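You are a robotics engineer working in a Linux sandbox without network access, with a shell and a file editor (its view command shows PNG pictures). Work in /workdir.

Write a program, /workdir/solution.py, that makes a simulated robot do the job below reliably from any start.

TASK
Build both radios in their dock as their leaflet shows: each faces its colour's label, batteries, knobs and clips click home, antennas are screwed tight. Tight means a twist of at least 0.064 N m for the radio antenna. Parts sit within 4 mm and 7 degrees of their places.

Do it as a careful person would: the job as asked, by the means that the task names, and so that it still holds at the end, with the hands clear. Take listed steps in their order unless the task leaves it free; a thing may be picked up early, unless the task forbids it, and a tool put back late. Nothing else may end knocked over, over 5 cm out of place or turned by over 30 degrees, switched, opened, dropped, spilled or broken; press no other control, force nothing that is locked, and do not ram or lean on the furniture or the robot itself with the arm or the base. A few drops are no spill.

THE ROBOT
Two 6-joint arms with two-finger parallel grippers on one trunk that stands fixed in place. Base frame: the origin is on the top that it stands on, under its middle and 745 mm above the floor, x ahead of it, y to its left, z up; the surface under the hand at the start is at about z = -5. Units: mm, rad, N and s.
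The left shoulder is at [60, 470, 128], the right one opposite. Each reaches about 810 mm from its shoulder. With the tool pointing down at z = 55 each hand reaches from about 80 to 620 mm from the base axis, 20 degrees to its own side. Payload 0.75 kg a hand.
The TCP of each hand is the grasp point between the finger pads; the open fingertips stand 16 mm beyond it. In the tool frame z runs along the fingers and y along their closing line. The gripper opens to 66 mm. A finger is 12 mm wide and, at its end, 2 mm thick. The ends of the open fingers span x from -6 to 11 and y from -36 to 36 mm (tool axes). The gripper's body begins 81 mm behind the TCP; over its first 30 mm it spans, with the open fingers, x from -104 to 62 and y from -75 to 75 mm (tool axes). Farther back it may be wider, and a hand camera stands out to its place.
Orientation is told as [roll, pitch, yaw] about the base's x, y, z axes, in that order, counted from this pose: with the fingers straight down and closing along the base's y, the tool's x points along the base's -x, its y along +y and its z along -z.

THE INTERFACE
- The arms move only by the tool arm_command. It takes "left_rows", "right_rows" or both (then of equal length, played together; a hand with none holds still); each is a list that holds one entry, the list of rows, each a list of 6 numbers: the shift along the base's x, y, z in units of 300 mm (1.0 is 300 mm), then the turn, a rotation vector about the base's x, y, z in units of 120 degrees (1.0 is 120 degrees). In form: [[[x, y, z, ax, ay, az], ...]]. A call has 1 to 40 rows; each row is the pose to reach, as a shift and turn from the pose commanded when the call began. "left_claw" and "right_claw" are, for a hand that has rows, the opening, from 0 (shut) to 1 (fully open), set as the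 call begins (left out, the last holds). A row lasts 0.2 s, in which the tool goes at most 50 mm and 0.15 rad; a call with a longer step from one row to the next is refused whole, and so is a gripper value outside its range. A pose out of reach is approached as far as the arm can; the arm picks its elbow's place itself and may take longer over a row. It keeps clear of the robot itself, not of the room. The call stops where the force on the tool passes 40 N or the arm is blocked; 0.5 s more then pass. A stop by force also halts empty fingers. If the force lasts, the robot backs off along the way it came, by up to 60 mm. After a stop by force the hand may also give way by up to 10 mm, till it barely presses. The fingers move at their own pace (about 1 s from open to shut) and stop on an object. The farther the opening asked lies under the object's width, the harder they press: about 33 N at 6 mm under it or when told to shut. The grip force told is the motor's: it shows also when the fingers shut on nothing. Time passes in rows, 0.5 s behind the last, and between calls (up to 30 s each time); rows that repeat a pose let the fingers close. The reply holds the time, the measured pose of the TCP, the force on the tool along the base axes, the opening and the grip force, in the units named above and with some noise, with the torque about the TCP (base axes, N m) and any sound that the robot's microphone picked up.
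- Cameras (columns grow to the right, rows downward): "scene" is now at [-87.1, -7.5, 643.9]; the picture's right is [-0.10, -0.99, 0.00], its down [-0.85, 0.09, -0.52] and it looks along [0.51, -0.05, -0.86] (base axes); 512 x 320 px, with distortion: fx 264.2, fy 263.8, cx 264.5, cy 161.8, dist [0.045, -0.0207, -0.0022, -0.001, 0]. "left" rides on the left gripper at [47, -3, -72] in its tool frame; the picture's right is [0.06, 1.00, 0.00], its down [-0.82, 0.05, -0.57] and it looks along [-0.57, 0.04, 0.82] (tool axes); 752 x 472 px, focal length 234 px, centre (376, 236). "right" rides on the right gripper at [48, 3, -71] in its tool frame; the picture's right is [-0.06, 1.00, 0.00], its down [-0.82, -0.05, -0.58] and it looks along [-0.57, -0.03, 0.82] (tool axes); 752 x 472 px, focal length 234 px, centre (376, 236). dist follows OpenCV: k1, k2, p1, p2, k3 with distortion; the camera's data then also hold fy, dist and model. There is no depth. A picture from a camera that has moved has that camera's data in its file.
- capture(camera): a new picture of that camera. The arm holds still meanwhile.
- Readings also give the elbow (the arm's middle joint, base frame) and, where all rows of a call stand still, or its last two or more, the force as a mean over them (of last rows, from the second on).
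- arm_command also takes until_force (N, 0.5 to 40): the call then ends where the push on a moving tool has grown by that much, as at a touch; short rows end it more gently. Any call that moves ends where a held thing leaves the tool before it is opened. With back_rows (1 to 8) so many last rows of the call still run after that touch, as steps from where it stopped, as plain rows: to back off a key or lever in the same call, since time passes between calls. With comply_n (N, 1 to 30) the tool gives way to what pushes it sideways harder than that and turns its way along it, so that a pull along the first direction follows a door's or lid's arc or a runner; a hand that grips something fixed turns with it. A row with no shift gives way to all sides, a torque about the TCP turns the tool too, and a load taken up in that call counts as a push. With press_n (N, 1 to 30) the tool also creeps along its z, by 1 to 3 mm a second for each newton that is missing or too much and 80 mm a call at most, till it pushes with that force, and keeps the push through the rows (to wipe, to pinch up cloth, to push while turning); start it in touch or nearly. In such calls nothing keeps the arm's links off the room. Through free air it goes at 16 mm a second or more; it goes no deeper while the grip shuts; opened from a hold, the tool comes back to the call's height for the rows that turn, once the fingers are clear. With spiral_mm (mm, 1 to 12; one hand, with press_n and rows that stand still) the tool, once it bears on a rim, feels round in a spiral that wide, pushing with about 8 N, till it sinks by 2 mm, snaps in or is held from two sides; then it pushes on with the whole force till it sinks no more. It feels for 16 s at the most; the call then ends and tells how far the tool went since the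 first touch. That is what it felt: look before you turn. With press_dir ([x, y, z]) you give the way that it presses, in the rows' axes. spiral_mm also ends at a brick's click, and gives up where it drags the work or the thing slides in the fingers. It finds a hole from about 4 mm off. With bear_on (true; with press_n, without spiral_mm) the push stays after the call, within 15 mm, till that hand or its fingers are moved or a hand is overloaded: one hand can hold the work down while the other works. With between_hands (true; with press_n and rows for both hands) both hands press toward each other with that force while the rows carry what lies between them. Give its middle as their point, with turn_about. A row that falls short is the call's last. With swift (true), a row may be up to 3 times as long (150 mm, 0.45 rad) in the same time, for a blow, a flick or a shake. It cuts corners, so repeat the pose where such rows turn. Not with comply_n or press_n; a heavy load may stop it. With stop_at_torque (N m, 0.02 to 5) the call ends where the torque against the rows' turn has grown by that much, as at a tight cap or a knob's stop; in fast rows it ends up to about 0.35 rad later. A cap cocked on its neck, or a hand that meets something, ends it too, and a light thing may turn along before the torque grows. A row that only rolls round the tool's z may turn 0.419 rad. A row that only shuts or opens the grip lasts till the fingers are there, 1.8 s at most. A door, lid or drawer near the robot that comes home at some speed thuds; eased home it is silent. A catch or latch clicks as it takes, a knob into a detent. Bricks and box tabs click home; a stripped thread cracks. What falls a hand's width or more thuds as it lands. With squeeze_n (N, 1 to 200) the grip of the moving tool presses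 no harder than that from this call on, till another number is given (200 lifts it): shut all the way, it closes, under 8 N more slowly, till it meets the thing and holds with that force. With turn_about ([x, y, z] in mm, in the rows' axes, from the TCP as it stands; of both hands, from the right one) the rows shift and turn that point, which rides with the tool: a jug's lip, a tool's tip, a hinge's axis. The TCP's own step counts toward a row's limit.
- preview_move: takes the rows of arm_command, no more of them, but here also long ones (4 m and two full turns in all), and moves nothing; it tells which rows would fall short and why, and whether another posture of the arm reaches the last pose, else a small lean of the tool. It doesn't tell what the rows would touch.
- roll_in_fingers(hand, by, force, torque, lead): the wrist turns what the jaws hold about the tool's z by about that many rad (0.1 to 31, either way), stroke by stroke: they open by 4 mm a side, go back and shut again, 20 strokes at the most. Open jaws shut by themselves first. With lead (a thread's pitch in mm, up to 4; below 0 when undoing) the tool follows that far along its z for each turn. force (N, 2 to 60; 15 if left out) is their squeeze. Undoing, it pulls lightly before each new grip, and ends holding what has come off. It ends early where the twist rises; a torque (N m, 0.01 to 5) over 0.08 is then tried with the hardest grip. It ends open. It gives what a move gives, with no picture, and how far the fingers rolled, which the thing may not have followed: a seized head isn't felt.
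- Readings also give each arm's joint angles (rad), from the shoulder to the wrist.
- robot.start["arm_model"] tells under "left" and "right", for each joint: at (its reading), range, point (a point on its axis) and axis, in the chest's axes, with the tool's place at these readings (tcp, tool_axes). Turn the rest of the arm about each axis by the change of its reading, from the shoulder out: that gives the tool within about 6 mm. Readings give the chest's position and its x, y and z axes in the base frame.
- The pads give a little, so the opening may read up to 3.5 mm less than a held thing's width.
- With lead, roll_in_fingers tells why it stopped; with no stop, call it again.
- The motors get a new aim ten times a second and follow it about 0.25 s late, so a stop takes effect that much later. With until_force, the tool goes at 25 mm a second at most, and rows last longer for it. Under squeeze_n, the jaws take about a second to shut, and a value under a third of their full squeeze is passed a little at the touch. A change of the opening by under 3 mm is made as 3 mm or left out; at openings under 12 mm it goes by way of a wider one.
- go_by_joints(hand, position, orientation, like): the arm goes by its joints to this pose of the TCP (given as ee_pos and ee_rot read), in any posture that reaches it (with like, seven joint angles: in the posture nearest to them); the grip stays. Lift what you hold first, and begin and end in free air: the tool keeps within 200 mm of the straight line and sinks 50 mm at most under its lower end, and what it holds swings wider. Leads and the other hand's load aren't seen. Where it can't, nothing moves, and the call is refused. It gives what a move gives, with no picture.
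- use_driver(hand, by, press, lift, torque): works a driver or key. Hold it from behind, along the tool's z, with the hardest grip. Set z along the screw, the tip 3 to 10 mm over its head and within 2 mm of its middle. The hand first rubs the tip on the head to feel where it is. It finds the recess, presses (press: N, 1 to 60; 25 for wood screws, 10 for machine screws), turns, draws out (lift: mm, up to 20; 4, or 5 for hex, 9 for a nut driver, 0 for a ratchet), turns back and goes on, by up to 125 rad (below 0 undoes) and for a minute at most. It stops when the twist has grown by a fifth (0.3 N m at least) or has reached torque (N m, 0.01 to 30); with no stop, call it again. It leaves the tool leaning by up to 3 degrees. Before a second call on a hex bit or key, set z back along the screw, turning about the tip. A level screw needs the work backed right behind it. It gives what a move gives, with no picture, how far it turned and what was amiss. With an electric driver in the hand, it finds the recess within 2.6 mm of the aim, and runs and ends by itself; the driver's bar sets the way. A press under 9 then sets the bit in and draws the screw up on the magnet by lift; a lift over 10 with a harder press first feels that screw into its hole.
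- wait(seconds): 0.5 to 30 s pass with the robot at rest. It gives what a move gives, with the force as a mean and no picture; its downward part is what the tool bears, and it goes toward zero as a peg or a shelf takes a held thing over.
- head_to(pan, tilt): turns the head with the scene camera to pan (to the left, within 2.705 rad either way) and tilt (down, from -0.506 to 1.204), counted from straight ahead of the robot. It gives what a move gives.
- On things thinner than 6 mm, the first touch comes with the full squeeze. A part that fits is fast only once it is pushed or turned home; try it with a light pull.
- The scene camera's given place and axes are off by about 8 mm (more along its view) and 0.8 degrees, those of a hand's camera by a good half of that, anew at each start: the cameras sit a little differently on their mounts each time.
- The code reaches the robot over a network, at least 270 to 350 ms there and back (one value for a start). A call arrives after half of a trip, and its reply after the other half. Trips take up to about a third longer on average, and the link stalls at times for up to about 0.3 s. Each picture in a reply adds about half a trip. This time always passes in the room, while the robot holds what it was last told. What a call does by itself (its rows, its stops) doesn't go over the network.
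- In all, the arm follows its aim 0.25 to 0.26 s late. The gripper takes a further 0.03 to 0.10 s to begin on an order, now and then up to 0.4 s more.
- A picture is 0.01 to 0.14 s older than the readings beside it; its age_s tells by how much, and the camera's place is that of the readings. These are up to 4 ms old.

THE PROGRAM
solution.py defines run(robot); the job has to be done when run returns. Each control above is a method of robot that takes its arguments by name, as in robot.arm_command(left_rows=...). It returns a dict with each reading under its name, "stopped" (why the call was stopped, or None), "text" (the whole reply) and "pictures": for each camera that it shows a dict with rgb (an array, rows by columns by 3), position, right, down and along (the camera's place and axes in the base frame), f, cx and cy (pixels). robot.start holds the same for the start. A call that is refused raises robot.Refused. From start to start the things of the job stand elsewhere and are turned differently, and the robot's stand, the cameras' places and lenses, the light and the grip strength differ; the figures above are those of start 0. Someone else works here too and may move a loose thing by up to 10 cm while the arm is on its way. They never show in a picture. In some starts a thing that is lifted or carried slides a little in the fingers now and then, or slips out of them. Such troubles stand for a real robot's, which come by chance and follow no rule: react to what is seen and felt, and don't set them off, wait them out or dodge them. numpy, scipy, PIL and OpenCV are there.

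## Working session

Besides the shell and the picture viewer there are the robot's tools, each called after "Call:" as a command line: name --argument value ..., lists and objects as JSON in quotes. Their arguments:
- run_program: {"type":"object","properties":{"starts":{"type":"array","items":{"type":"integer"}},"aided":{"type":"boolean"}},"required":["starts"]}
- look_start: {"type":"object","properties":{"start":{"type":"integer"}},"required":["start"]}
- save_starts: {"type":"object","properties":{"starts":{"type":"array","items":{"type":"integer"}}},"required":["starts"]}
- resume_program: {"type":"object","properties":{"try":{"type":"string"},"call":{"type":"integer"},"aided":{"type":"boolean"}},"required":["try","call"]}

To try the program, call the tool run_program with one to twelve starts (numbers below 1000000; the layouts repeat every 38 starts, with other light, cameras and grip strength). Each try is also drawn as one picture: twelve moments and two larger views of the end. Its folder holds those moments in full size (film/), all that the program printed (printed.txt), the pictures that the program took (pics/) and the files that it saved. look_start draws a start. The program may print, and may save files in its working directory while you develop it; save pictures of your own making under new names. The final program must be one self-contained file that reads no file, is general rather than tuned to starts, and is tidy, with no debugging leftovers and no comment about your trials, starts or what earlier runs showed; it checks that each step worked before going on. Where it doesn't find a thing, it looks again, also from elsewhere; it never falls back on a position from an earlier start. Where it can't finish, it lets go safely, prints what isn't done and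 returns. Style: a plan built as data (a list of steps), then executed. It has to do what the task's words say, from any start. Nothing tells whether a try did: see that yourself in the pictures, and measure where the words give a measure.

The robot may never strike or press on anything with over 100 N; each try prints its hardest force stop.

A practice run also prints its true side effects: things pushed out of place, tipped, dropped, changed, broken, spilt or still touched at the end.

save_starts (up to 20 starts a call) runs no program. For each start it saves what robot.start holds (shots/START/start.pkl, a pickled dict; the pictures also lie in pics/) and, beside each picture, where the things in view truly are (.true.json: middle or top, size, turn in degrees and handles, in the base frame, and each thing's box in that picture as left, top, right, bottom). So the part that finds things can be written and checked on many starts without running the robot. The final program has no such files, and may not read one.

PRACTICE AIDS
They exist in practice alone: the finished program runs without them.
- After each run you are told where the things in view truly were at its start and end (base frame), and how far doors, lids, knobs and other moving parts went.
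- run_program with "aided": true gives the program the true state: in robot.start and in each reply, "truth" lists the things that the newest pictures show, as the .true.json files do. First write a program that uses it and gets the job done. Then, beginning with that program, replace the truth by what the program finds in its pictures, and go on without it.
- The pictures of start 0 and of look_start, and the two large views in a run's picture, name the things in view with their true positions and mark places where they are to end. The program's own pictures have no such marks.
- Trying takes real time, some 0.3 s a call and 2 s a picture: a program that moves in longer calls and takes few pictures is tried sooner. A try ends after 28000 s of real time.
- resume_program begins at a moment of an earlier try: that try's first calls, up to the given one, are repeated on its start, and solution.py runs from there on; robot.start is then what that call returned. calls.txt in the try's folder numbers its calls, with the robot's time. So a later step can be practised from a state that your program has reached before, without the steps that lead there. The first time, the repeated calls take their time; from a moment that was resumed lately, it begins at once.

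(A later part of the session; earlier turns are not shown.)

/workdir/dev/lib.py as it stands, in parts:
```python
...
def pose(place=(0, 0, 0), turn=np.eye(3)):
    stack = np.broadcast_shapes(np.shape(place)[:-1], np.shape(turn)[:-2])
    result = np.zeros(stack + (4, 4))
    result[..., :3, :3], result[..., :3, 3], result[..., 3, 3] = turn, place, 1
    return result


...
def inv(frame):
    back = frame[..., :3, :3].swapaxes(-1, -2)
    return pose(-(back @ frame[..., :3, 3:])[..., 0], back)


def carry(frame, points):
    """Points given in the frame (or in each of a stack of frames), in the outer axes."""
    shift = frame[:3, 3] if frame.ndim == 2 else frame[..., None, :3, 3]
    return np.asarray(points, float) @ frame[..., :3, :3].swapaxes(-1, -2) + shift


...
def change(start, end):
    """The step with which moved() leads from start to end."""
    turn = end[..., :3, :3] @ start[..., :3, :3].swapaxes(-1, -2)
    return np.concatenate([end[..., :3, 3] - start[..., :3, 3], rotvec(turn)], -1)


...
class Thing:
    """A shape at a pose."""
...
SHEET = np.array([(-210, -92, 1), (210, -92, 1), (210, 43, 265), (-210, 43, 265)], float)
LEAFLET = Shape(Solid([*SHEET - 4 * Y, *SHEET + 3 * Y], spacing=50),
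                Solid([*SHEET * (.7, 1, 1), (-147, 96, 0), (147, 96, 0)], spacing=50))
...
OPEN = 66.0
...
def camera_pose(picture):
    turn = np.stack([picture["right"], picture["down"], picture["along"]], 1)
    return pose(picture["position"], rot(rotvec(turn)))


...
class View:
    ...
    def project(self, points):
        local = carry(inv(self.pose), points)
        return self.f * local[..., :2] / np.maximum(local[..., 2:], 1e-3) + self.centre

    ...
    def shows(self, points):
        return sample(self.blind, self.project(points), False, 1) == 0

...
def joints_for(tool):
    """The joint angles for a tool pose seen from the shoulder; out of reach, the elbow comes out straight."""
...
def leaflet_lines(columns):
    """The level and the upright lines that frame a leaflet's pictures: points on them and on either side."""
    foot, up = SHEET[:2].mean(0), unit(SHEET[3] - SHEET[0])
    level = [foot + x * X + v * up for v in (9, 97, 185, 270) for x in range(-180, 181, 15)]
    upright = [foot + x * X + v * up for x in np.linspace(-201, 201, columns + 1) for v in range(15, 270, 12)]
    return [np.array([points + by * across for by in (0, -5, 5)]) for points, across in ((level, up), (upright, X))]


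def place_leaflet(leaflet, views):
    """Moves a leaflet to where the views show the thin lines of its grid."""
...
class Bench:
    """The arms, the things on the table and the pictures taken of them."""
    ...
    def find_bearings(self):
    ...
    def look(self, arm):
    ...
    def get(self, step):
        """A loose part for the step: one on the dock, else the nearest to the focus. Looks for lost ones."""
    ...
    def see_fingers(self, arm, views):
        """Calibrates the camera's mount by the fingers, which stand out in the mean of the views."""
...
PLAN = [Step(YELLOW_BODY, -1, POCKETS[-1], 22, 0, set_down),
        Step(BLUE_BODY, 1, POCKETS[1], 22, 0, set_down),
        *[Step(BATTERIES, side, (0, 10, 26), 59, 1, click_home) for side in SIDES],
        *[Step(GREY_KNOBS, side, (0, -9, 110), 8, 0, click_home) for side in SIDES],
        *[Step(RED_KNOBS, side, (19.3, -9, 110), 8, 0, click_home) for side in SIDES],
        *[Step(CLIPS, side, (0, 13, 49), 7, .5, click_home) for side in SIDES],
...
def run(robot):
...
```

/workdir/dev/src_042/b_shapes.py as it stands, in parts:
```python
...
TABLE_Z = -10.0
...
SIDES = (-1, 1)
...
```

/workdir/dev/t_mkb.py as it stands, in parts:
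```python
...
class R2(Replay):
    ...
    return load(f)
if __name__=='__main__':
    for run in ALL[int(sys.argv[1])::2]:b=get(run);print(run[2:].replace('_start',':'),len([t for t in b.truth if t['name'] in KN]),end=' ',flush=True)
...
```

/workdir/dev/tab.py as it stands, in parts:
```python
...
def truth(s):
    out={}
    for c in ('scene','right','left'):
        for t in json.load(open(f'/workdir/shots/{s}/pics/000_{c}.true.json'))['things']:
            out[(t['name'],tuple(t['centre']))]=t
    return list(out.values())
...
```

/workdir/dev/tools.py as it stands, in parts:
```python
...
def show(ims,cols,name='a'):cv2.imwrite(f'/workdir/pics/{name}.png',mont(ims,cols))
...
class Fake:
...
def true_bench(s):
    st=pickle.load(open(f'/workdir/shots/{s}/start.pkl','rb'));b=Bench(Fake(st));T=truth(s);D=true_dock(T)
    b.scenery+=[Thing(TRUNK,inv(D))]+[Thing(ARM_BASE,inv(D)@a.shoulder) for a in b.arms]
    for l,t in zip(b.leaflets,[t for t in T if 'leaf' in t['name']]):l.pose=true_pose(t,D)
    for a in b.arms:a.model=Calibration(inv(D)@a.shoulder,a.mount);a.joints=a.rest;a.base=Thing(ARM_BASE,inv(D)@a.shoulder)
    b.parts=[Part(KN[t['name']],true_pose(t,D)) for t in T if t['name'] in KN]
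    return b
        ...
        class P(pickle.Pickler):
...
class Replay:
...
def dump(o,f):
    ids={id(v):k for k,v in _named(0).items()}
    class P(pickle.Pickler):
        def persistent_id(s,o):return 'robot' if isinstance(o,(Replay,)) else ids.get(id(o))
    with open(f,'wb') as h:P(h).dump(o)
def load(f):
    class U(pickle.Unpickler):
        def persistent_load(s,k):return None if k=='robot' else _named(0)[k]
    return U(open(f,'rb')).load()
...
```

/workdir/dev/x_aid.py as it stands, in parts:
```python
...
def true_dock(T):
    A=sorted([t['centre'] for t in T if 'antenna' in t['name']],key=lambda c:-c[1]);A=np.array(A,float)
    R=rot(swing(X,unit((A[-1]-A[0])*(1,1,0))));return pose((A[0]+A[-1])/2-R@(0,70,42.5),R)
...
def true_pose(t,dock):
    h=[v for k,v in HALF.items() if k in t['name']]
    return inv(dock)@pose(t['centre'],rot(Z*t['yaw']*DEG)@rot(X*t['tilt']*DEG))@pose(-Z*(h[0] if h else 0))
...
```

View /workdir/pics/a.png

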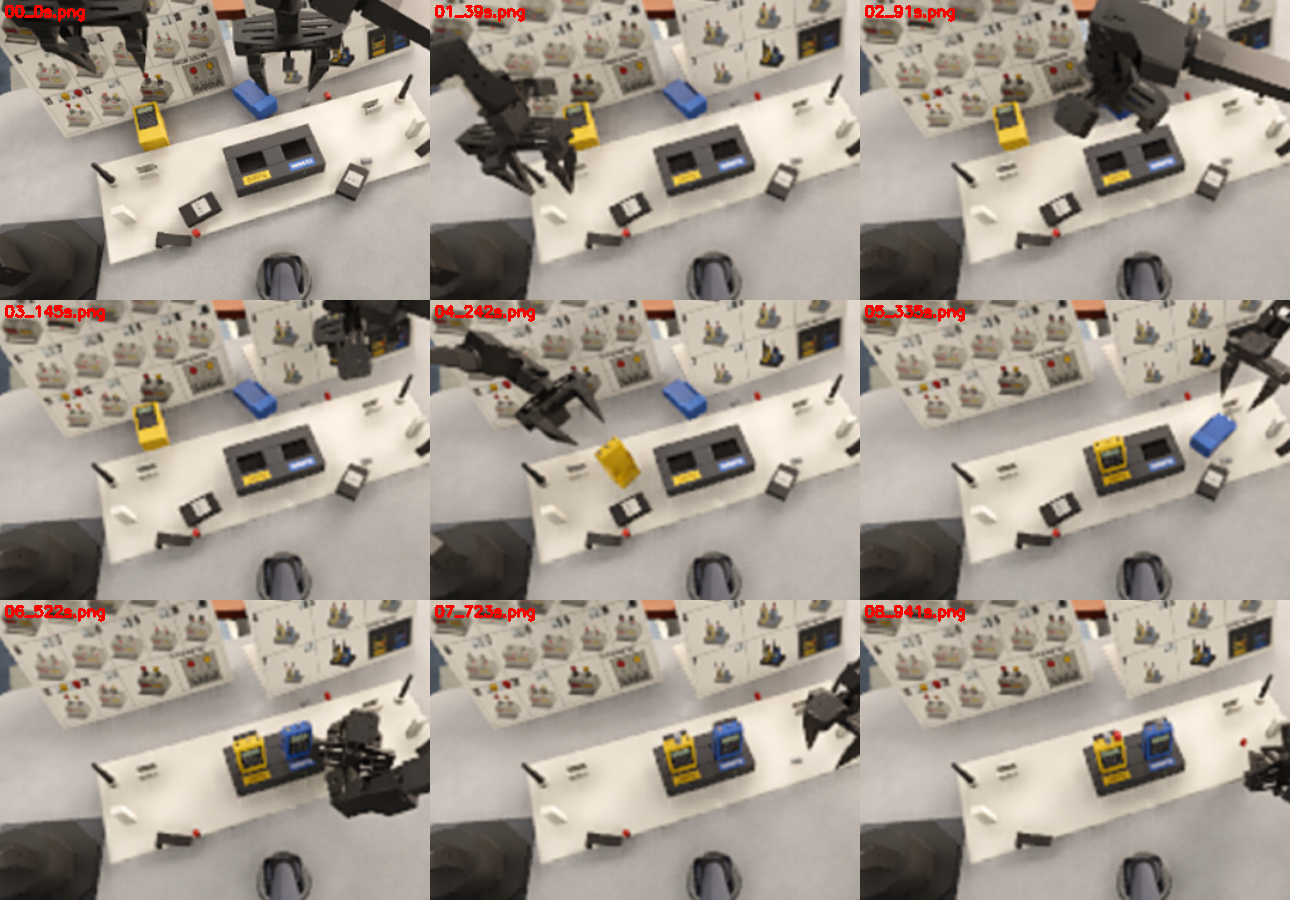

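Call:
save_starts --starts '[3427]'

```text
shots/3427: start.pkl, pics/000_scene.true.json, pics/000_right.true.json, pics/000_left.true.json
```

```bash
cd /workdir && ls runs/046_start3427/pics | head -12 | tr '\n' ' '; cat runs/046_start3427/pics/003_scene.json | head -c 500; echo; sed -n 66,92p runs/046_start3427/calls.txt | tr '\n' ';'
```

```text
000_left.json 000_left.png 000_right.json 000_right.png 000_scene.json 000_scene.png 004_scene.json 004_scene.png 007_left.json 007_left.png 010_left.json 010_left.png 
66 228.5 s arm_command;67 228.7 s capture;68 231.8 s arm_command;69 233.8 s arm_command;70 235.4 s arm_command;71 237.1 s arm_command;72 238.5 s arm_command;73 239.9 s arm_command;74 242.1 s arm_command;75 247.1 s arm_command;76 247.4 s capture;77 249.5 s arm_command;78 250.7 s arm_command;79 252.5 s arm_command;80 254.1 s arm_command;81 255.8 s arm_command;82 257.6 s arm_command;83 265.8 s arm_command;84 266.1 s capture;85 268.6 s arm_command;86 268.8 s capture;87 270.9 s arm_command;88 272.5 s arm_command;89 274.0 s arm_command;90 275.4 s arm_command;91 277.7 s arm_command;92 277.9 s capture;cat: runs/046_start3427/pics/003_scene.json: No such file or directory
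```

View /workdir/runs/046_start3427/pics/071_left.png

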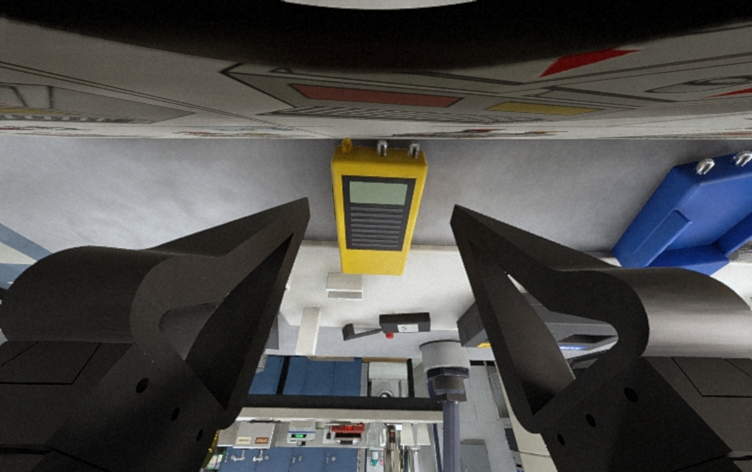

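```bash
cd /workdir/dev && cat > t_ub.py <<'E'
"rebuilds the survey of an unaided run from its pictures"
from t_mkb import *
def pic(j):
    p=json.load(open(j));p['rgb']=cv2.imread(j[:-4]+'png')[...,::-1];return p
def unaided_bench(run):
    f='/tmp/ub_%s.pkl'%run
    if os.path.exists(f):return load(f)
    s=int(run.split('start')[1]);st=pickle.load(open(f'/workdir/shots/{s}/start.pkl','rb'));r=R2(st);r.last=st;b=Bench(r,[x.kind for x in PLAN])
    for k,j in sorted((int(x.split('/')[-1].split('_')[0]),x) for x in glob.glob(f'/workdir/runs/{run}/pics/*.json')):
        c=j.split('_')[-1][:-5]
        if k==0:continue
        r.next={'pictures':{c:pic(j)}}
        if c=='scene':b.find_bearings();continue
        a=b.arms[c=='right'];a.joints=joints_for(inv(a.shoulder)@camera_pose(r.next['pictures'][c])@inv(a.mount));a.gap=OPEN;b.look(a);vs=[v for v in b.views if v.arm is a]
        if len(vs)==10:b.see_fingers(a,vs)
        if len(b.views)==20:break
    b.truth=truth(s);b.D=true_dock(b.truth);r.next=None;dump(b,f);return b
def leaf_err(b,l):
    T=[true_pose(t,b.D) for t in b.truth if 'leaf' in t['name']];T=[P for P in T if P[0,3]*l.pose[0,3]>0]
    return (T[0][:2,3].round(),(change(T[0],l.pose)*[1,1,1,1,1,57])[[0,1,5]].round()) if T else None
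if __name__=='__main__':
    b=unaided_bench('046_start3427')
    for l in b.leaflets:place_leaflet(l,[b.overview]+b.views);print(leaf_err(b,l))
    l=b.leaflets[0];V=sorted([b.overview]+b.views,key=lambda v:-v.shows(carry(pose((-270,250,-10)),LEAFLET.points)).sum())[:6];ims=[]
    for v in V:
        im=v.rgb[...,::-1].copy()
        for p in v.project(carry(l.pose,np.hstack(leaflet_lines(1))[0])):cv2.circle(im,tuple(np.clip(p,-9,999).astype(int)),1,(0,255,0),-1)
        ims.append(cv2.resize(im,(500,314),interpolation=cv2.INTER_AREA))
    show(ims,3)
E
python t_ub.py
```

```text
(array([-231.,  336.]), array([-100.,   42.,  -14.]))
(array([247., 298.]), array([ 0., -0.,  0.]))
```

View /workdir/pics/a.png

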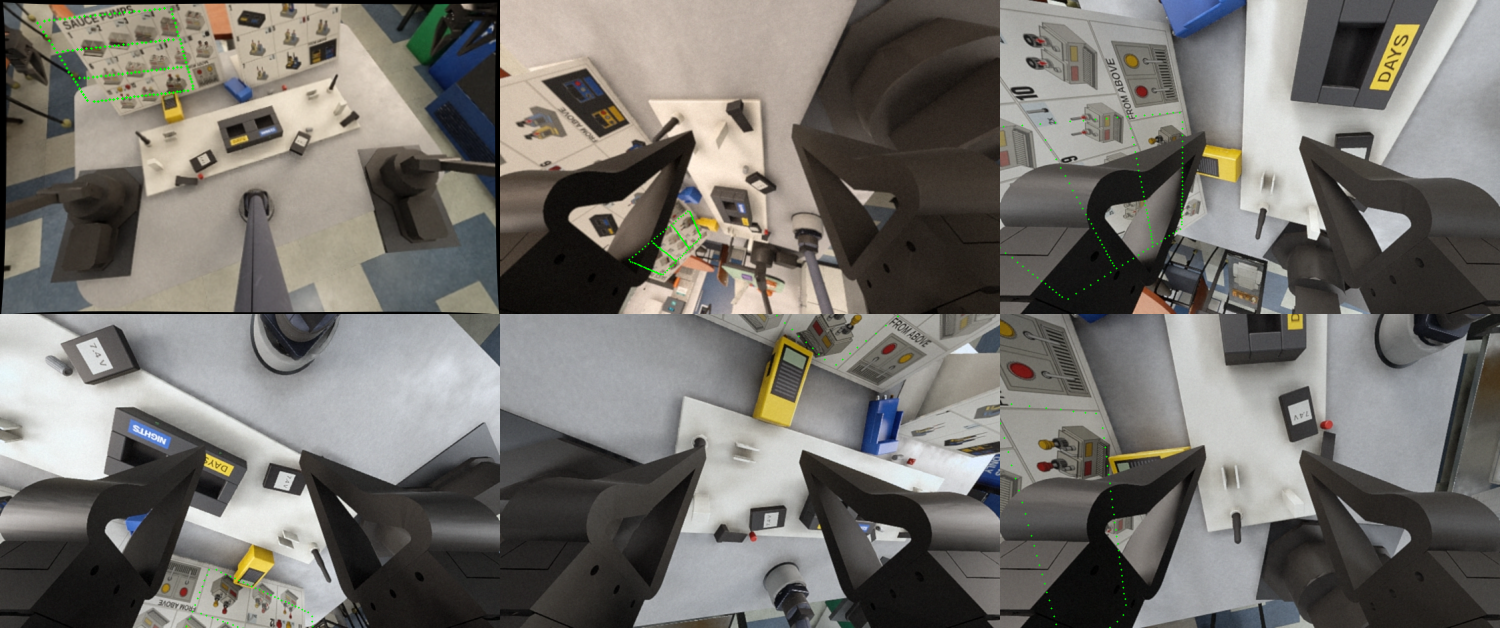

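```bash
cd /workdir && grep -n "def " src/f_finding.py && sed -n '/^def leaflet_lines/,/^def [a-z_]*(.*):$/p' src/f_finding.py | head -60; sed -n '/^def place_leaflet/,$p' src/f_finding.py | head -80
```

```text
5:def best_first(guesses):
10:def ink_masks(view):
21:def evidence(view, ink, known):
40:def ground_under(points):
47:def resting(shape, turns, spots):
54:def lattice(low, high, spacing):
58:def agreement(clues, points):
68:def inked_patches(clues, area):
78:def turns_of(kind, spacing):
91:def laid_flat(part):
98:def rough_poses(kind, patch, clues, count):
127:def sharpened(kind, middle, views, things):
137:    def merit(frames, blur):
153:def clearness(part, views, things):
164:def off_grey(knob, views):
173:def hole_on_top(knob):
186:def peaks(values, width, count):
192:def find_dock(view):
211:def place_base(base, views):
216:    def pull(frame, reach):
223:def leaflet_lines(columns):
231:def place_leaflet(leaflet, views):
236:    def search(start, lines, *ranges):
254:def faint_spots(views, known, area):
def leaflet_lines(columns):
    """The level and the upright lines that frame a leaflet's pictures: points on them and on either side."""
    foot, up = SHEET[:2].mean(0), unit(SHEET[3] - SHEET[0])
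    level = [foot + x * X + v * up for v in (9, 97, 185, 270) for x in range(-180, 181, 15)]
    upright = [foot + x * X + v * up for x in np.linspace(-201, 201, columns + 1) for v in range(15, 270, 12)]
    return [np.array([points + by * across for by in (0, -5, 5)]) for points, across in ((level, up), (upright, X))]


def place_leaflet(leaflet, views):
def place_leaflet(leaflet, views):
    """Moves a leaflet to where the views show the thin lines of its grid."""
    views = sorted(views, key=lambda view: -view.shows(carry(leaflet.pose, LEAFLET.points)).sum())[:10]
    lights = [np.where(view.blind, np.nan, view.tone).astype(np.float32) for view in views]

    def search(start, lines, *ranges):
        x, y, turn = np.array(list(itertools.product(*ranges))).T[..., None]
        frames, merits = start @ pose(x * X + y * Y, rot(turn * DEG * Z)), 0
        points = carry(frames, lines.reshape(-1, 3))
        for view, light in zip(views, lights):
            tones = sample(light, view.project(points), True, np.nan).reshape(len(frames), 3, -1)
            depth = tones[:, 1:].min(1) - tones[:, 0] - np.abs(tones[:, 1] - tones[:, 2]) / 2
            merits += np.nansum(np.clip(depth, -.01, .04), 1)
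        return merits.max(), frames[merits.argmax()]

    found, (_, rough) = [], search(leaflet.pose, leaflet_lines(1)[0], (0,), range(-40, 121, 2), np.arange(-15, 15, .7))
    for columns in (3, 4, 5):
        lines = np.hstack(leaflet_lines(columns))
        _, frame = search(rough, lines, range(-80, 81, 2), (-3, 0, 3), (0,))
        found.append(search(frame, lines, range(-3, 4), range(-4, 5), np.arange(-1, 1.1, .25)))
    _, leaflet.pose = best_first(found)[0]


def faint_spots(views, known, area):
    """Places on the ground where the views, laid over each other, show something of a knob's size."""
    points = lattice(*area, 1.5)[:, :, 0]
    points[..., 2] = ground_under(points) + 8
    total = np.zeros((2,) + points.shape[:2], np.float32)
    for view in views:
        pixels = view.project(points)
        hidden = view.blind | view.cover([BOARD_RIM] + [thing for thing in known if thing is not BOARD], 2)
        hidden |= view.cover([thing for thing in known if thing.shape in (TRUNK, ARM_BASE)], 7)
        free, tone = 1 - sample(hidden, pixels, False, 1).astype(np.float32), sample(view.tone, pixels)
        fine, coarse = (cv2.GaussianBlur(tone * free, (0, 0), blur) / (cv2.GaussianBlur(free, (0, 0), blur) + 1e-6)
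                        for blur in (.8, 2))
        weight = free * np.minimum(3, (280 / length(points - view.eye)) ** 4)
        total += weight * np.tanh(25 * (fine - coarse)), weight
    unrest = cv2.blur(np.abs(total[0]) / (total[1] + .7), (13, 13))
    return [points[i, j] for i, j in peaks(cv2.GaussianBlur(unrest, (0, 0), 2), 17, int(np.sqrt(unrest.size) / 30) + 1)]
```

```bash
cd /workdir && cat dev/t_ub.py; cat dev/t_mkb.py; ls /tmp/bench_0*.pkl /tmp/ub_*.pkl; grep -n -i "leaflet" src/*.py
```

```text
"rebuilds the survey of an unaided run from its pictures"
from t_mkb import *
def pic(j):
    p=json.load(open(j));p['rgb']=cv2.imread(j[:-4]+'png')[...,::-1];return p
def unaided_bench(run):
    f='/tmp/ub_%s.pkl'%run
    if os.path.exists(f):return load(f)
    s=int(run.split('start')[1]);st=pickle.load(open(f'/workdir/shots/{s}/start.pkl','rb'));r=R2(st);r.last=st;b=Bench(r,[x.kind for x in PLAN])
    for k,j in sorted((int(x.split('/')[-1].split('_')[0]),x) for x in glob.glob(f'/workdir/runs/{run}/pics/*.json')):
        c=j.split('_')[-1][:-5]
        if k==0:continue
        r.next={'pictures':{c:pic(j)}}
        if c=='scene':b.find_bearings();continue
        a=b.arms[c=='right'];a.joints=joints_for(inv(a.shoulder)@camera_pose(r.next['pictures'][c])@inv(a.mount));a.gap=OPEN;b.look(a);vs=[v for v in b.views if v.arm is a]
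        if len(vs)==10:b.see_fingers(a,vs)
        if len(b.views)==20:break
    b.truth=truth(s);b.D=true_dock(b.truth);r.next=None;dump(b,f);return b
def leaf_err(b,l):
    T=[true_pose(t,b.D) for t in b.truth if 'leaf' in t['name']];T=[P for P in T if P[0,3]*l.pose[0,3]>0]
    return (T[0][:2,3].round(),(change(T[0],l.pose)*[1,1,1,1,1,57])[[0,1,5]].round()) if T else None
if __name__=='__main__':
    b=unaided_bench('046_start3427')
    for l in b.leaflets:place_leaflet(l,[b.overview]+b.views);print(leaf_err(b,l))
    l=b.leaflets[0];V=sorted([b.overview]+b.views,key=lambda v:-v.shows(carry(pose((-270,250,-10)),LEAFLET.points)).sum())[:6];ims=[]
    for v in V:
        im=v.rgb[...,::-1].copy()
        for p in v.project(carry(l.pose,np.hstack(leaflet_lines(1))[0])):cv2.circle(im,tuple(np.clip(p,-9,999).astype(int)),1,(0,255,0),-1)
        ims.append(cv2.resize(im,(500,314),interpolation=cv2.INTER_AREA))
    show(ims,3)
from tools import *
import os
def stream(run):
    f=open(f'/workdir/runs/{run}/log.pkls','rb')
    while f.peek(1):yield pickle.load(f)
class R2(Replay):
    def __init__(s,st):s.start=st
    def capture(s,**k):return s.next
    def arm_command(s,**k):return s.last
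def rebuild(run):
    L=stream(run);st=next(L)[2];r=R2(st);r.last=st;b=Bench(r,[s.kind for s in PLAN]);T=[]
    for n,kw,o in L:
        for t in o.get('truth') or []:
            if not any(t['name']==u['name'] and length(np.subtract(t['centre'],u['centre']))<14 for u in T):T.append(t)
        r.next=o
        if n=='capture':
            if kw['camera']=='scene':b.find_bearings()
            else:
                a=b.arms[kw['camera']=='right'];b.look(a);vs=[v for v in b.views if v.arm is a]
                if len(vs)==10:b.see_fingers(a,vs)
                if len(b.views)==20:break
        else:
            r.last=o
            for a in b.arms:a.read(o)
    b.truth=T;b.D=true_dock(T)
    for l in b.leaflets:place_leaflet(l,[b.overview]+b.views)
    return b
ALL=sorted(r for r in os.listdir('/workdir/runs') if r[:3] in os.environ.get('R','029 030 032 033').split())
def get(run):
    f='/tmp/bench_%s.pkl'%run
    if not os.path.exists(f):dump(rebuild(run),f)
    return load(f)
if __name__=='__main__':
    for run in ALL[int(sys.argv[1])::2]:b=get(run);print(run[2:].replace('_start',':'),len([t for t in b.truth if t['name'] in KN]),end=' ',flush=True)
def replay_views(run,state,a,z):
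    "the bench of a saved state, with the views of calls a..z"
    b,st=load(f'/workdir/runs/{run}/state{state}.pkl');b.views=[];b.robot=b.arms[0].robot=b.arms[1].robot=R2(st)
    for i,(n,kw,o) in enumerate(stream(run)):
        if i>z:return b
        if n!='capture':[x.read(o) for x in b.arms]
        elif i>=a and kw['camera']!='scene':b.robot.next=o;b.look(b.arms[kw['camera']=='right']).n=i;b.T=o.get('truth')
    return b
/tmp/bench_029_start0.pkl
/tmp/bench_029_start1.pkl
/tmp/bench_029_start2.pkl
/tmp/bench_029_start3.pkl
/tmp/bench_029_start4.pkl
/tmp/bench_029_start6.pkl
/tmp/bench_029_start7.pkl
/tmp/bench_029_start8.pkl
/tmp/bench_030_start13.pkl
/tmp/bench_030_start15.pkl
/tmp/bench_030_start16.pkl
/tmp/bench_030_start20.pkl
/tmp/bench_030_start26.pkl
/tmp/bench_030_start29.pkl
/tmp/bench_030_start34.pkl
/tmp/bench_030_start36.pkl
/tmp/bench_032_start10.pkl
/tmp/bench_032_start11.pkl
/tmp/bench_032_start12.pkl
/tmp/bench_032_start14.pkl
/tmp/bench_032_start17.pkl
/tmp/bench_032_start18.pkl
/tmp/bench_032_start19.pkl
/tmp/bench_032_start9.pkl
/tmp/bench_033_start13.pkl
/tmp/bench_033_start16.pkl
/tmp/bench_033_start17.pkl
/tmp/bench_033_start18.pkl
/tmp/bench_033_start21.pkl
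/tmp/bench_033_start22.pkl
/tmp/bench_033_start26.pkl
/tmp/bench_033_start29.pkl
/tmp/bench_033_start36.pkl
/tmp/bench_035_start30.pkl
/tmp/bench_036_start25.pkl
/tmp/bench_037_start39.pkl
/tmp/bench_037_start62.pkl
/tmp/bench_038_start46.pkl
/tmp/bench_039_start48.pkl
/tmp/ub_046_start3427.pkl
src/b_shapes.py:23:LEAFLET = Shape(Solid([*SHEET - 4 * Y, *SHEET + 3 * Y], spacing=50),
src/f_finding.py:25:    unknown = view.blind | view.cover([thing for thing in known if thing.shape not in (BOARD.shape, LEAFLET)], 2)
src/f_finding.py:27:        unknown |= view.cover([thing for thing in known if thing.shape is LEAFLET], 2) & shown
src/f_finding.py:223:def leaflet_lines(columns):
src/f_finding.py:224:    """The level and the upright lines that frame a leaflet's pictures: points on them and on either side."""
src/f_finding.py:231:def place_leaflet(leaflet, views):
src/f_finding.py:232:    """Moves a leaflet to where the views show the thin lines of its grid."""
src/f_finding.py:233:    views = sorted(views, key=lambda view: -view.shows(carry(leaflet.pose, LEAFLET.points)).sum())[:10]
src/f_finding.py:246:    found, (_, rough) = [], search(leaflet.pose, leaflet_lines(1)[0], (0,), range(-40, 121, 2), np.arange(-15, 15, .7))
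src/f_finding.py:248:        lines = np.hstack(leaflet_lines(columns))
src/f_finding.py:251:    _, leaflet.pose = best_first(found)[0]
src/g_bench.py:24:        self.leaflets = [Thing(LEAFLET, pose((side * 270, 250, TABLE_Z))) for side in SIDES]
src/g_bench.py:25:        self.scenery, self.parts, self.views = FIXTURES + self.leaflets, [], []
src/g_bench.py:365:        for leaflet in self.leaflets:
src/g_bench.py:366:            place_leaflet(leaflet, [self.overview, *self.views])
src/i_skills.py:46:    if hand_room(clear[None], hand_balls(arm.gap, part.shape, arm.grasp)[-1:], bench.leaflets)[0] > 0:
```

```bash
cd /workdir && cat > dev/t_leaf.py <<'EOF'
from t_ub import *
import time
runs=['ub']+sorted(f[11:-4] for f in glob.glob('/tmp/bench_0*.pkl'))
for run in runs[int(sys.argv[1])::2]:
    b=unaided_bench('046_start3427') if run=='ub' else get(run)
    out=[]
    for side in SIDES:
        l=Thing(LEAFLET, pose((side * 270, 250, TABLE_Z)));t=time.time()
        place_leaflet(l,[b.overview]+b.views);e=leaf_err(b,l)
        T=[true_pose(t,b.D) for t in b.truth if 'leaf' in t['name']];T=[P for P in T if P[0,3]*side>0]
        out.append('none' if e is None else '%s yaw %d err %s%s'%(e[0],np.degrees(np.arctan2(T[0][1,0],T[0][0,0])),e[1],' <<<<' if np.abs(e[1]).max()>12 else ''))
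    print(run,*out,'%.1fs'%(time.time()-t),flush=True)
EOF
cat dev/both.sh; sh dev/both.sh dev/t_leaf.py; sed -n 18,26p src/b_shapes.py
```

```text
#!/bin/sh
cd /workdir; cat src/*.py > dev/lib.py; cd dev; export OMP_NUM_THREADS=1; (python $1 0 > /tmp/a1 2>&1 & python $1 1 > /tmp/a2 2>&1; wait); cat /tmp/a1 /tmp/a2
python3.13: can't open file '/workdir/dev/dev/t_leaf.py': [Errno 2] No such file or directory
python3.13: can't open file '/workdir/dev/dev/t_leaf.py': [Errno 2] No such file or directory
    (270, 70, Shape(*[box((-20, 20), (k * 9, k * 13), (0, 18), GREY, .5) for k in SIDES])),
    (325, -30, Shape(box((-12, 12), (-8, 8), (0, 62), GREY, 1))),
    (345, 70, Shape(lathe(0, 0, [(0, 12), (10, 12)], GREY))))]
FIXTURES = [DOCK, BOARD] + STANDS
SHEET = np.array([(-210, -92, 1), (210, -92, 1), (210, 43, 265), (-210, 43, 265)], float)
LEAFLET = Shape(Solid([*SHEET - 4 * Y, *SHEET + 3 * Y], spacing=50),
                Solid([*SHEET * (.7, 1, 1), (-147, 96, 0), (147, 96, 0)], spacing=50))
```

```bash
cd /workdir && sh dev/both.sh t_leaf.py
```

```text
ub [-231.  336.] yaw 3 err [-100.   42.  -14.] <<<< [247. 298.] yaw 3 err [ 0. -0.  0.] 0.7s
029_start1 [-225.  318.] yaw 0 err [-2. -4.  0.] [261. 279.] yaw 7 err [ 0. -1. -0.] 0.8s
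029_start3 [-225.  314.] yaw 0 err [ 0. -4. -1.] [227. 287.] yaw 3 err [-0. -2.  0.] 0.8s
029_start6 [-225.  314.] yaw 0 err [ 0. -0. -0.] [252. 301.] yaw -2 err [-1. -0.  1.] 0.7s
029_start8 [-226.  314.] yaw 0 err [-0. -2. -0.] [262. 280.] yaw 1 err [-0. -2.  0.] 0.8s
030_start15 [-225.  314.] yaw 0 err [-1. -0. -0.] [306. 312.] yaw 2 err [1. 0. 0.] 0.7s
030_start20 [-225.  313.] yaw 0 err [ 0. -2. -1.] [218. 288.] yaw -1 err [ 1. -1. -0.] 0.8s
030_start29 [-225.  314.] yaw 0 err [-1. -1. -0.] [273. 269.] yaw -1 err [ 0. -1.  0.] 0.9s
030_start36 [-225.  313.] yaw 0 err [-1. -0. -1.] [261. 296.] yaw 0 err [-0. -0. -0.] 0.8s
032_start11 [-225.  314.] yaw 0 err [ 0.  1. -0.] [290. 298.] yaw 2 err [-1. -0.  1.] 0.8s
032_start14 [-225.  313.] yaw 0 err [-2.  0.  0.] [282. 298.] yaw 5 err [0. 0. 0.] 0.8s
032_start18 [-225.  314.] yaw 0 err [-1. -2.  0.] [214. 307.] yaw 0 err [-1. -2. -0.] 0.7s
032_start9 [-225.  314.] yaw 0 err [-1. -4. -0.] [234. 270.] yaw -4 err [-1. -2.  0.] 0.7s
033_start16 [-226.  314.] yaw 0 err [-0. -2.  0.] [246. 276.] yaw -2 err [ 0. -1. -0.] 0.7s
033_start18 [-225.  314.] yaw 0 err [-1. -0.  1.] [214. 307.] yaw 0 err [ 0.  0. -0.] 0.7s
033_start22 [-226.  313.] yaw 0 err [-0. -1. -1.] [272. 314.] yaw 0 err [ 0. -1.  0.] 0.7s
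033_start29 [-225.  314.] yaw 0 err [-1. -5. -0.] [273. 269.] yaw -1 err [ 0. -1. -0.] 0.7s
035_start30 [-225.  314.] yaw 0 err [-82.   0.  -0.] <<<< [240. 260.] yaw 4 err [ 0. -0.  0.] 0.7s
037_start39 [-225.  318.] yaw 0 err [ 0. -0.  0.] [261. 279.] yaw 7 err [ 0.  0. -0.] 0.7s
038_start46 [-226.  314.] yaw 0 err [-0. -1. -0.] [262. 280.] yaw 1 err [-0. -2.  0.] 0.7s
029_start0 [-225.  314.] yaw 0 err [-81.  -0.  -0.] <<<< [251. 306.] yaw 0 err [ 0. -1. -0.] 0.7s
029_start2 [-225.  313.] yaw 0 err [-1.  0. -0.] [242. 298.] yaw 1 err [ 1. -0.  0.] 0.7s
029_start4 [-225.  314.] yaw 0 err [-0. -3. -0.] [285. 279.] yaw -8 err [ 0. -0. -0.] 0.7s
029_start7 [-231.  336.] yaw 3 err [-1.  1. -0.] [247. 298.] yaw 3 err [ 1. -0.  0.] 0.8s
030_start13 [-226.  313.] yaw 0 err [-80.  -5.  -1.] <<<< [255. 294.] yaw -1 err [-1. -0.  1.] 0.8s
030_start16 [-226.  314.] yaw 0 err [-0. -4.  1.] [246. 276.] yaw -2 err [ 0. -1. -0.] 0.8s
030_start26 [-224.  314.] yaw 0 err [-2.  0. -1.] [245. 295.] yaw 0 err [-1. -1. -0.] 0.8s
030_start34 [-225.  313.] yaw 0 err [-116.  -19.   -0.] <<<< [220. 257.] yaw -3 err [-0. -1.  0.] 0.8s
032_start10 [-225.  314.] yaw 0 err [-1. -0. -1.] [269. 283.] yaw 4 err [-0.  1.  1.] 0.8s
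032_start12 [-234.  323.] yaw 1 err [-1. -0. -0.] [254. 297.] yaw 0 err [ 0. -0. -0.] 0.8s
032_start17 [-225.  314.] yaw 0 err [-0. -2. -1.] [314. 283.] yaw -4 err [ 1. -0.  0.] 0.8s
032_start19 [-225.  314.] yaw 0 err [ 0. -1. -1.] [263. 282.] yaw -1 err [ 0. -1.  0.] 0.8s
033_start13 [-226.  313.] yaw 0 err [-0. -4.  0.] [255. 294.] yaw -1 err [ 0. -1.  1.] 0.7s
033_start17 [-225.  314.] yaw 0 err [-1. -3. -0.] [314. 283.] yaw -4 err [-0. -0.  1.] 0.7s
033_start21 [-225.  314.] yaw 0 err [-0. -1. -0.] [299. 280.] yaw 0 err [ 1. -2. -1.] 0.7s
033_start26 [-224.  314.] yaw 0 err [-2.  0. -1.] [245. 295.] yaw 0 err [ 0.  1. -0.] 0.7s
033_start36 [-225.  313.] yaw 0 err [-2.  0. -0.] [261. 296.] yaw 0 err [-0. -1.  0.] 0.8s
036_start25 [-225.  313.] yaw 0 err [-0. -2. -0.] [267. 286.] yaw 6 err [ 0. -0.  1.] 0.7s
037_start62 [-225.  314.] yaw 0 err [-83.  -0.   0.] <<<< [234. 299.] yaw 0 err [ 1. -1. -0.] 0.7s
039_start48 [-225.  314.] yaw 0 err [-1. -5. -0.] [269. 283.] yaw 4 err [-0. -0.  1.] 0.7s
```

```bash
cd /workdir && cat > dev/t_leaf2.py <<'EOF'
from t_ub import *
ims=[]
for run in ('ub','035_start30','030_start34'):
    b=unaided_bench('046_start3427') if run=='ub' else get(run)
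    T=[true_pose(t,b.D) for t in b.truth if 'leaf' in t['name']];T=[P for P in T if P[0,3]<0][0].copy();T[2,3]=TABLE_Z
    V=sorted([b.overview]+b.views,key=lambda v:-v.shows(carry(pose((-270,250,-10)),LEAFLET.points)).sum())
    print([('scene' if v is b.overview else 'hand',int(v.shows(carry(T,LEAFLET.points)).sum())) for v in V[:12]])
    for v in (b.overview,V[1]):
        im=v.rgb[...,::-1].copy()
        for p in v.project(carry(T,SHEET)):cv2.circle(im,tuple(np.clip(p,-9,999).astype(int)),2,(0,255,0),-1)
        ims.append(cv2.resize(im,(752,472),interpolation=cv2.INTER_CUBIC))
show(ims,2)
EOF
cd dev && python t_leaf2.py
```

```text
[('scene', 100), ('hand', 45), ('hand', 42), ('hand', 46), ('hand', 33), ('hand', 17), ('hand', 21), ('hand', 23), ('hand', 18), ('hand', 0), ('hand', 0), ('hand', 0)]
[('scene', 110), ('hand', 72), ('hand', 67), ('hand', 39), ('hand', 37), ('hand', 40), ('hand', 52), ('hand', 38), ('hand', 32), ('hand', 30), ('hand', 18), ('hand', 27)]
[('scene', 110), ('hand', 19), ('hand', 39), ('hand', 32), ('hand', 23), ('hand', 35), ('hand', 20), ('hand', 27), ('hand', 25), ('hand', 16), ('hand', 4), ('hand', 11)]
```

View /workdir/pics/a.png

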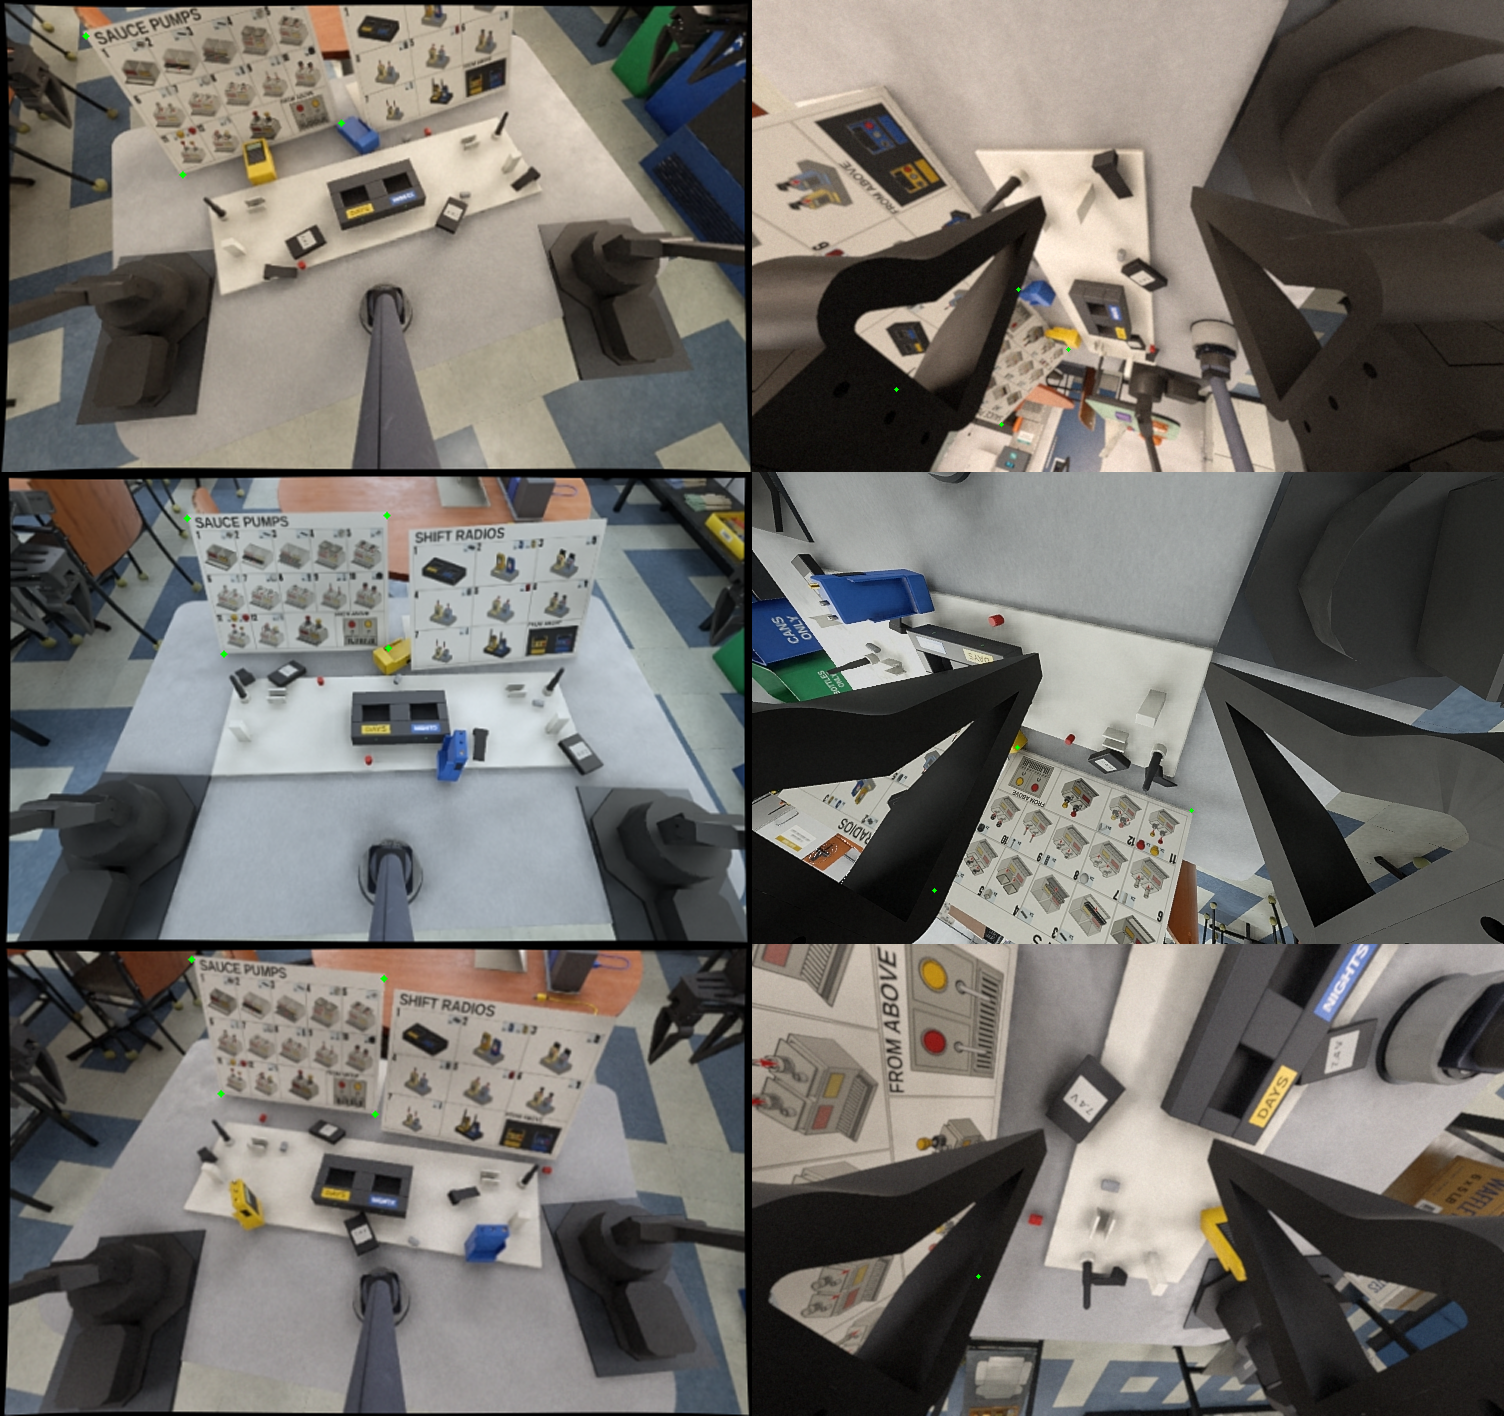

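```bash
cd /workdir && sed -n '/^class View/,/^def [a-z]/p' src/c_vision.py | head -70; sed -n '/^def sample/,/^$/p' src/*.py; sed -n 1,9p src/f_finding.py; sed -n 184,191p src/f_finding.py; sed -n 352,375p src/g_bench.py
```

```text
class View:
    """A picture without distortion, and the pose of the camera that took it."""

    def __init__(self, picture, frame):
        self.rgb, self.f, self.pose = np.ascontiguousarray(picture["rgb"], np.uint8), picture["f"], frame
        self.centre = np.array([picture["cx"], picture["cy"]]) - .5
        if "dist" in picture:
            lens = np.array([[self.f, 0, self.centre[0]], [0, picture["fy"], self.centre[1]], [0, 0, 1]])
            plain = lens.copy()
            plain[1, 1] = self.f
            self.rgb = cv2.undistort(self.rgb, lens, np.array(picture["dist"], float), None, plain)
        self.blind, self.blurred = np.zeros(self.rgb.shape[:2], np.uint8), {}

    @property
    def eye(self):
        return self.pose[:3, 3]

    def project(self, points):
        local = carry(inv(self.pose), points)
        return self.f * local[..., :2] / np.maximum(local[..., 2:], 1e-3) + self.centre

    def on_level(self, pixels, height):
        """Where the rays of these pixels meet the level plane at that height."""
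        rays = np.c_[(pixels - self.centre) / self.f, np.ones(len(pixels))] @ self.pose[:3, :3].T
        return self.eye + rays * (height - self.eye[2]) / rays[:, 2:]

    def shows(self, points):
        return sample(self.blind, self.project(points), False, 1) == 0

    def cover(self, things, margin=0):
        """The mask of the pixels that the things take up, widened by a margin."""
        mask = np.zeros_like(self.blind)
        for thing in things:
            eye = carry(inv(thing.pose), self.eye)
            for solid in thing.shape.solids:
                points = carry(thing.pose, np.vstack([solid.corners, solid.outline(eye)[0]]))
                points = points[(points - self.eye) @ self.pose[:3, 2] > 5]
                if len(points) > 2:
                    corners = cv2.convexHull(np.round(self.project(points) * 4).astype(np.int32))
                    cv2.fillConvexPoly(mask, corners, 1, shift=2)
        return cv2.dilate(mask, np.ones((2 * margin + 1,) * 2, np.uint8))

    def outline(self, thing, others=()):
        """The visible points of a thing's outline, the way out of it at each, their inks and their weights."""
        eye, solids = carry(inv(thing.pose), self.eye), thing.shape.solids
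        rims = {k: solid.outline(eye) for k, solid in enumerate(solids) if solid.ink != NONE}
        owner = np.concatenate([np.full(len(rim[0]), k) for k, rim in rims.items()])
        points, out, spans = (np.concatenate(column) for column in zip(*rims.values()))
        points, out = carry(thing.pose, points), out @ thing.pose[:3, :3].T
        inks = np.array([solid.ink for solid in solids])[owner]
        is_print = np.array([np.ptp(solid.corners, axis=0).min() < .3 for solid in solids])[owner]
        beside, first, behind = points + out * np.where(is_print, 0, .3)[:, None], np.full(len(inks), np.inf), 0 * inks
        for other in dict.fromkeys([thing, *others]):
            for k, (near, ink, entry) in enumerate(other.meets(self.eye, beside)):
                closer = (entry < first[near]) & ((other is not thing) | (owner[near] != k))
                first[near[closer]], behind[near[closer]] = entry[closer], ink
        seen = self.shows(points) & (first > .998)
        weight = np.minimum(spans * self.f / 3, 2) * np.where((behind == inks) & ~is_print, .2, 1)
        return points[seen], out[seen], inks[seen], weight[seen]

    def outlines(self, things, others=()):
        return [np.concatenate(column) for column in zip(*[self.outline(t, [*things, *others]) for t in things])]

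    def contrast(self, pixels, out, inks, blur):
        """How well (-1 to 1) the picture, blurred by so many pixels, shows outline points at these pixels."""
        if blur not in self.blurred:
            self.blurred[blur] = cv2.GaussianBlur(self.rgb, (0, 0), blur * .6)
        normal, seen = unit((out @ self.pose[:3, :3])[:, :2]), sample(self.blind, pixels, False, 1) == 0
        if GREY in inks:  # neither darker nor lighter for sure, so only the direction of the edge counts
            right, down = normal.T
def sample(image, pixels, smooth=True, outside=None):
    """The image's values at these pixels (an array of any shape whose last axis is column, row)."""
    flat = pixels.reshape(-1, 2).astype(np.float32)
    rows = np.pad(flat, ((0, 1024 - len(flat) % 1024), (0, 0))).reshape(-1, 1024, 2)
    border = dict(borderMode=cv2.BORDER_REPLICATE) if outside is None else dict(borderValue=(outside,) * 4)
    values = cv2.remap(image, np.clip(rows, -9, 9999), None, int(smooth), **border)
    return values.reshape((-1,) + image.shape[2:])[:len(flat)].reshape(pixels.shape[:-1] + image.shape[2:])



# ---------------------------------------------------------------- finding things in pictures

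def best_first(guesses):
    """Sorts guesses, each of which begins with its score."""
    return sorted(guesses, key=lambda guess: -guess[0])




def peaks(values, width, count):
    """The indices of the highest local maxima, highest first."""
    places = np.argwhere(values == ndimage.maximum_filter(values, width))
    return places[np.argsort(-values[tuple(places.T)])[:count]]



        mount = settle(view.pose, pull, (14, 10, 7, 5, 3, 2, 2), arm.model.spread[12:, 12:] + doubt(.5, .2))
        arm.model.add_fingers(mount, pull(mount, 2))
        blind = view.cover(fingers, 4)
        for view in views:
            view.blind = blind

    def survey(self):
        for arm in self.arms:
            views = self.sweep(arm, around((0, 0), 61), 3) + self.sweep(arm, around((arm.side * 240, -10), 221), 7)
            self.see_fingers(arm, views)
            arm.base.pose = arm.model.shoulder()
            place_base(arm.base, views)
        for leaflet in self.leaflets:
            place_leaflet(leaflet, [self.overview, *self.views])
        self.detect(TABLE_AREA)
```

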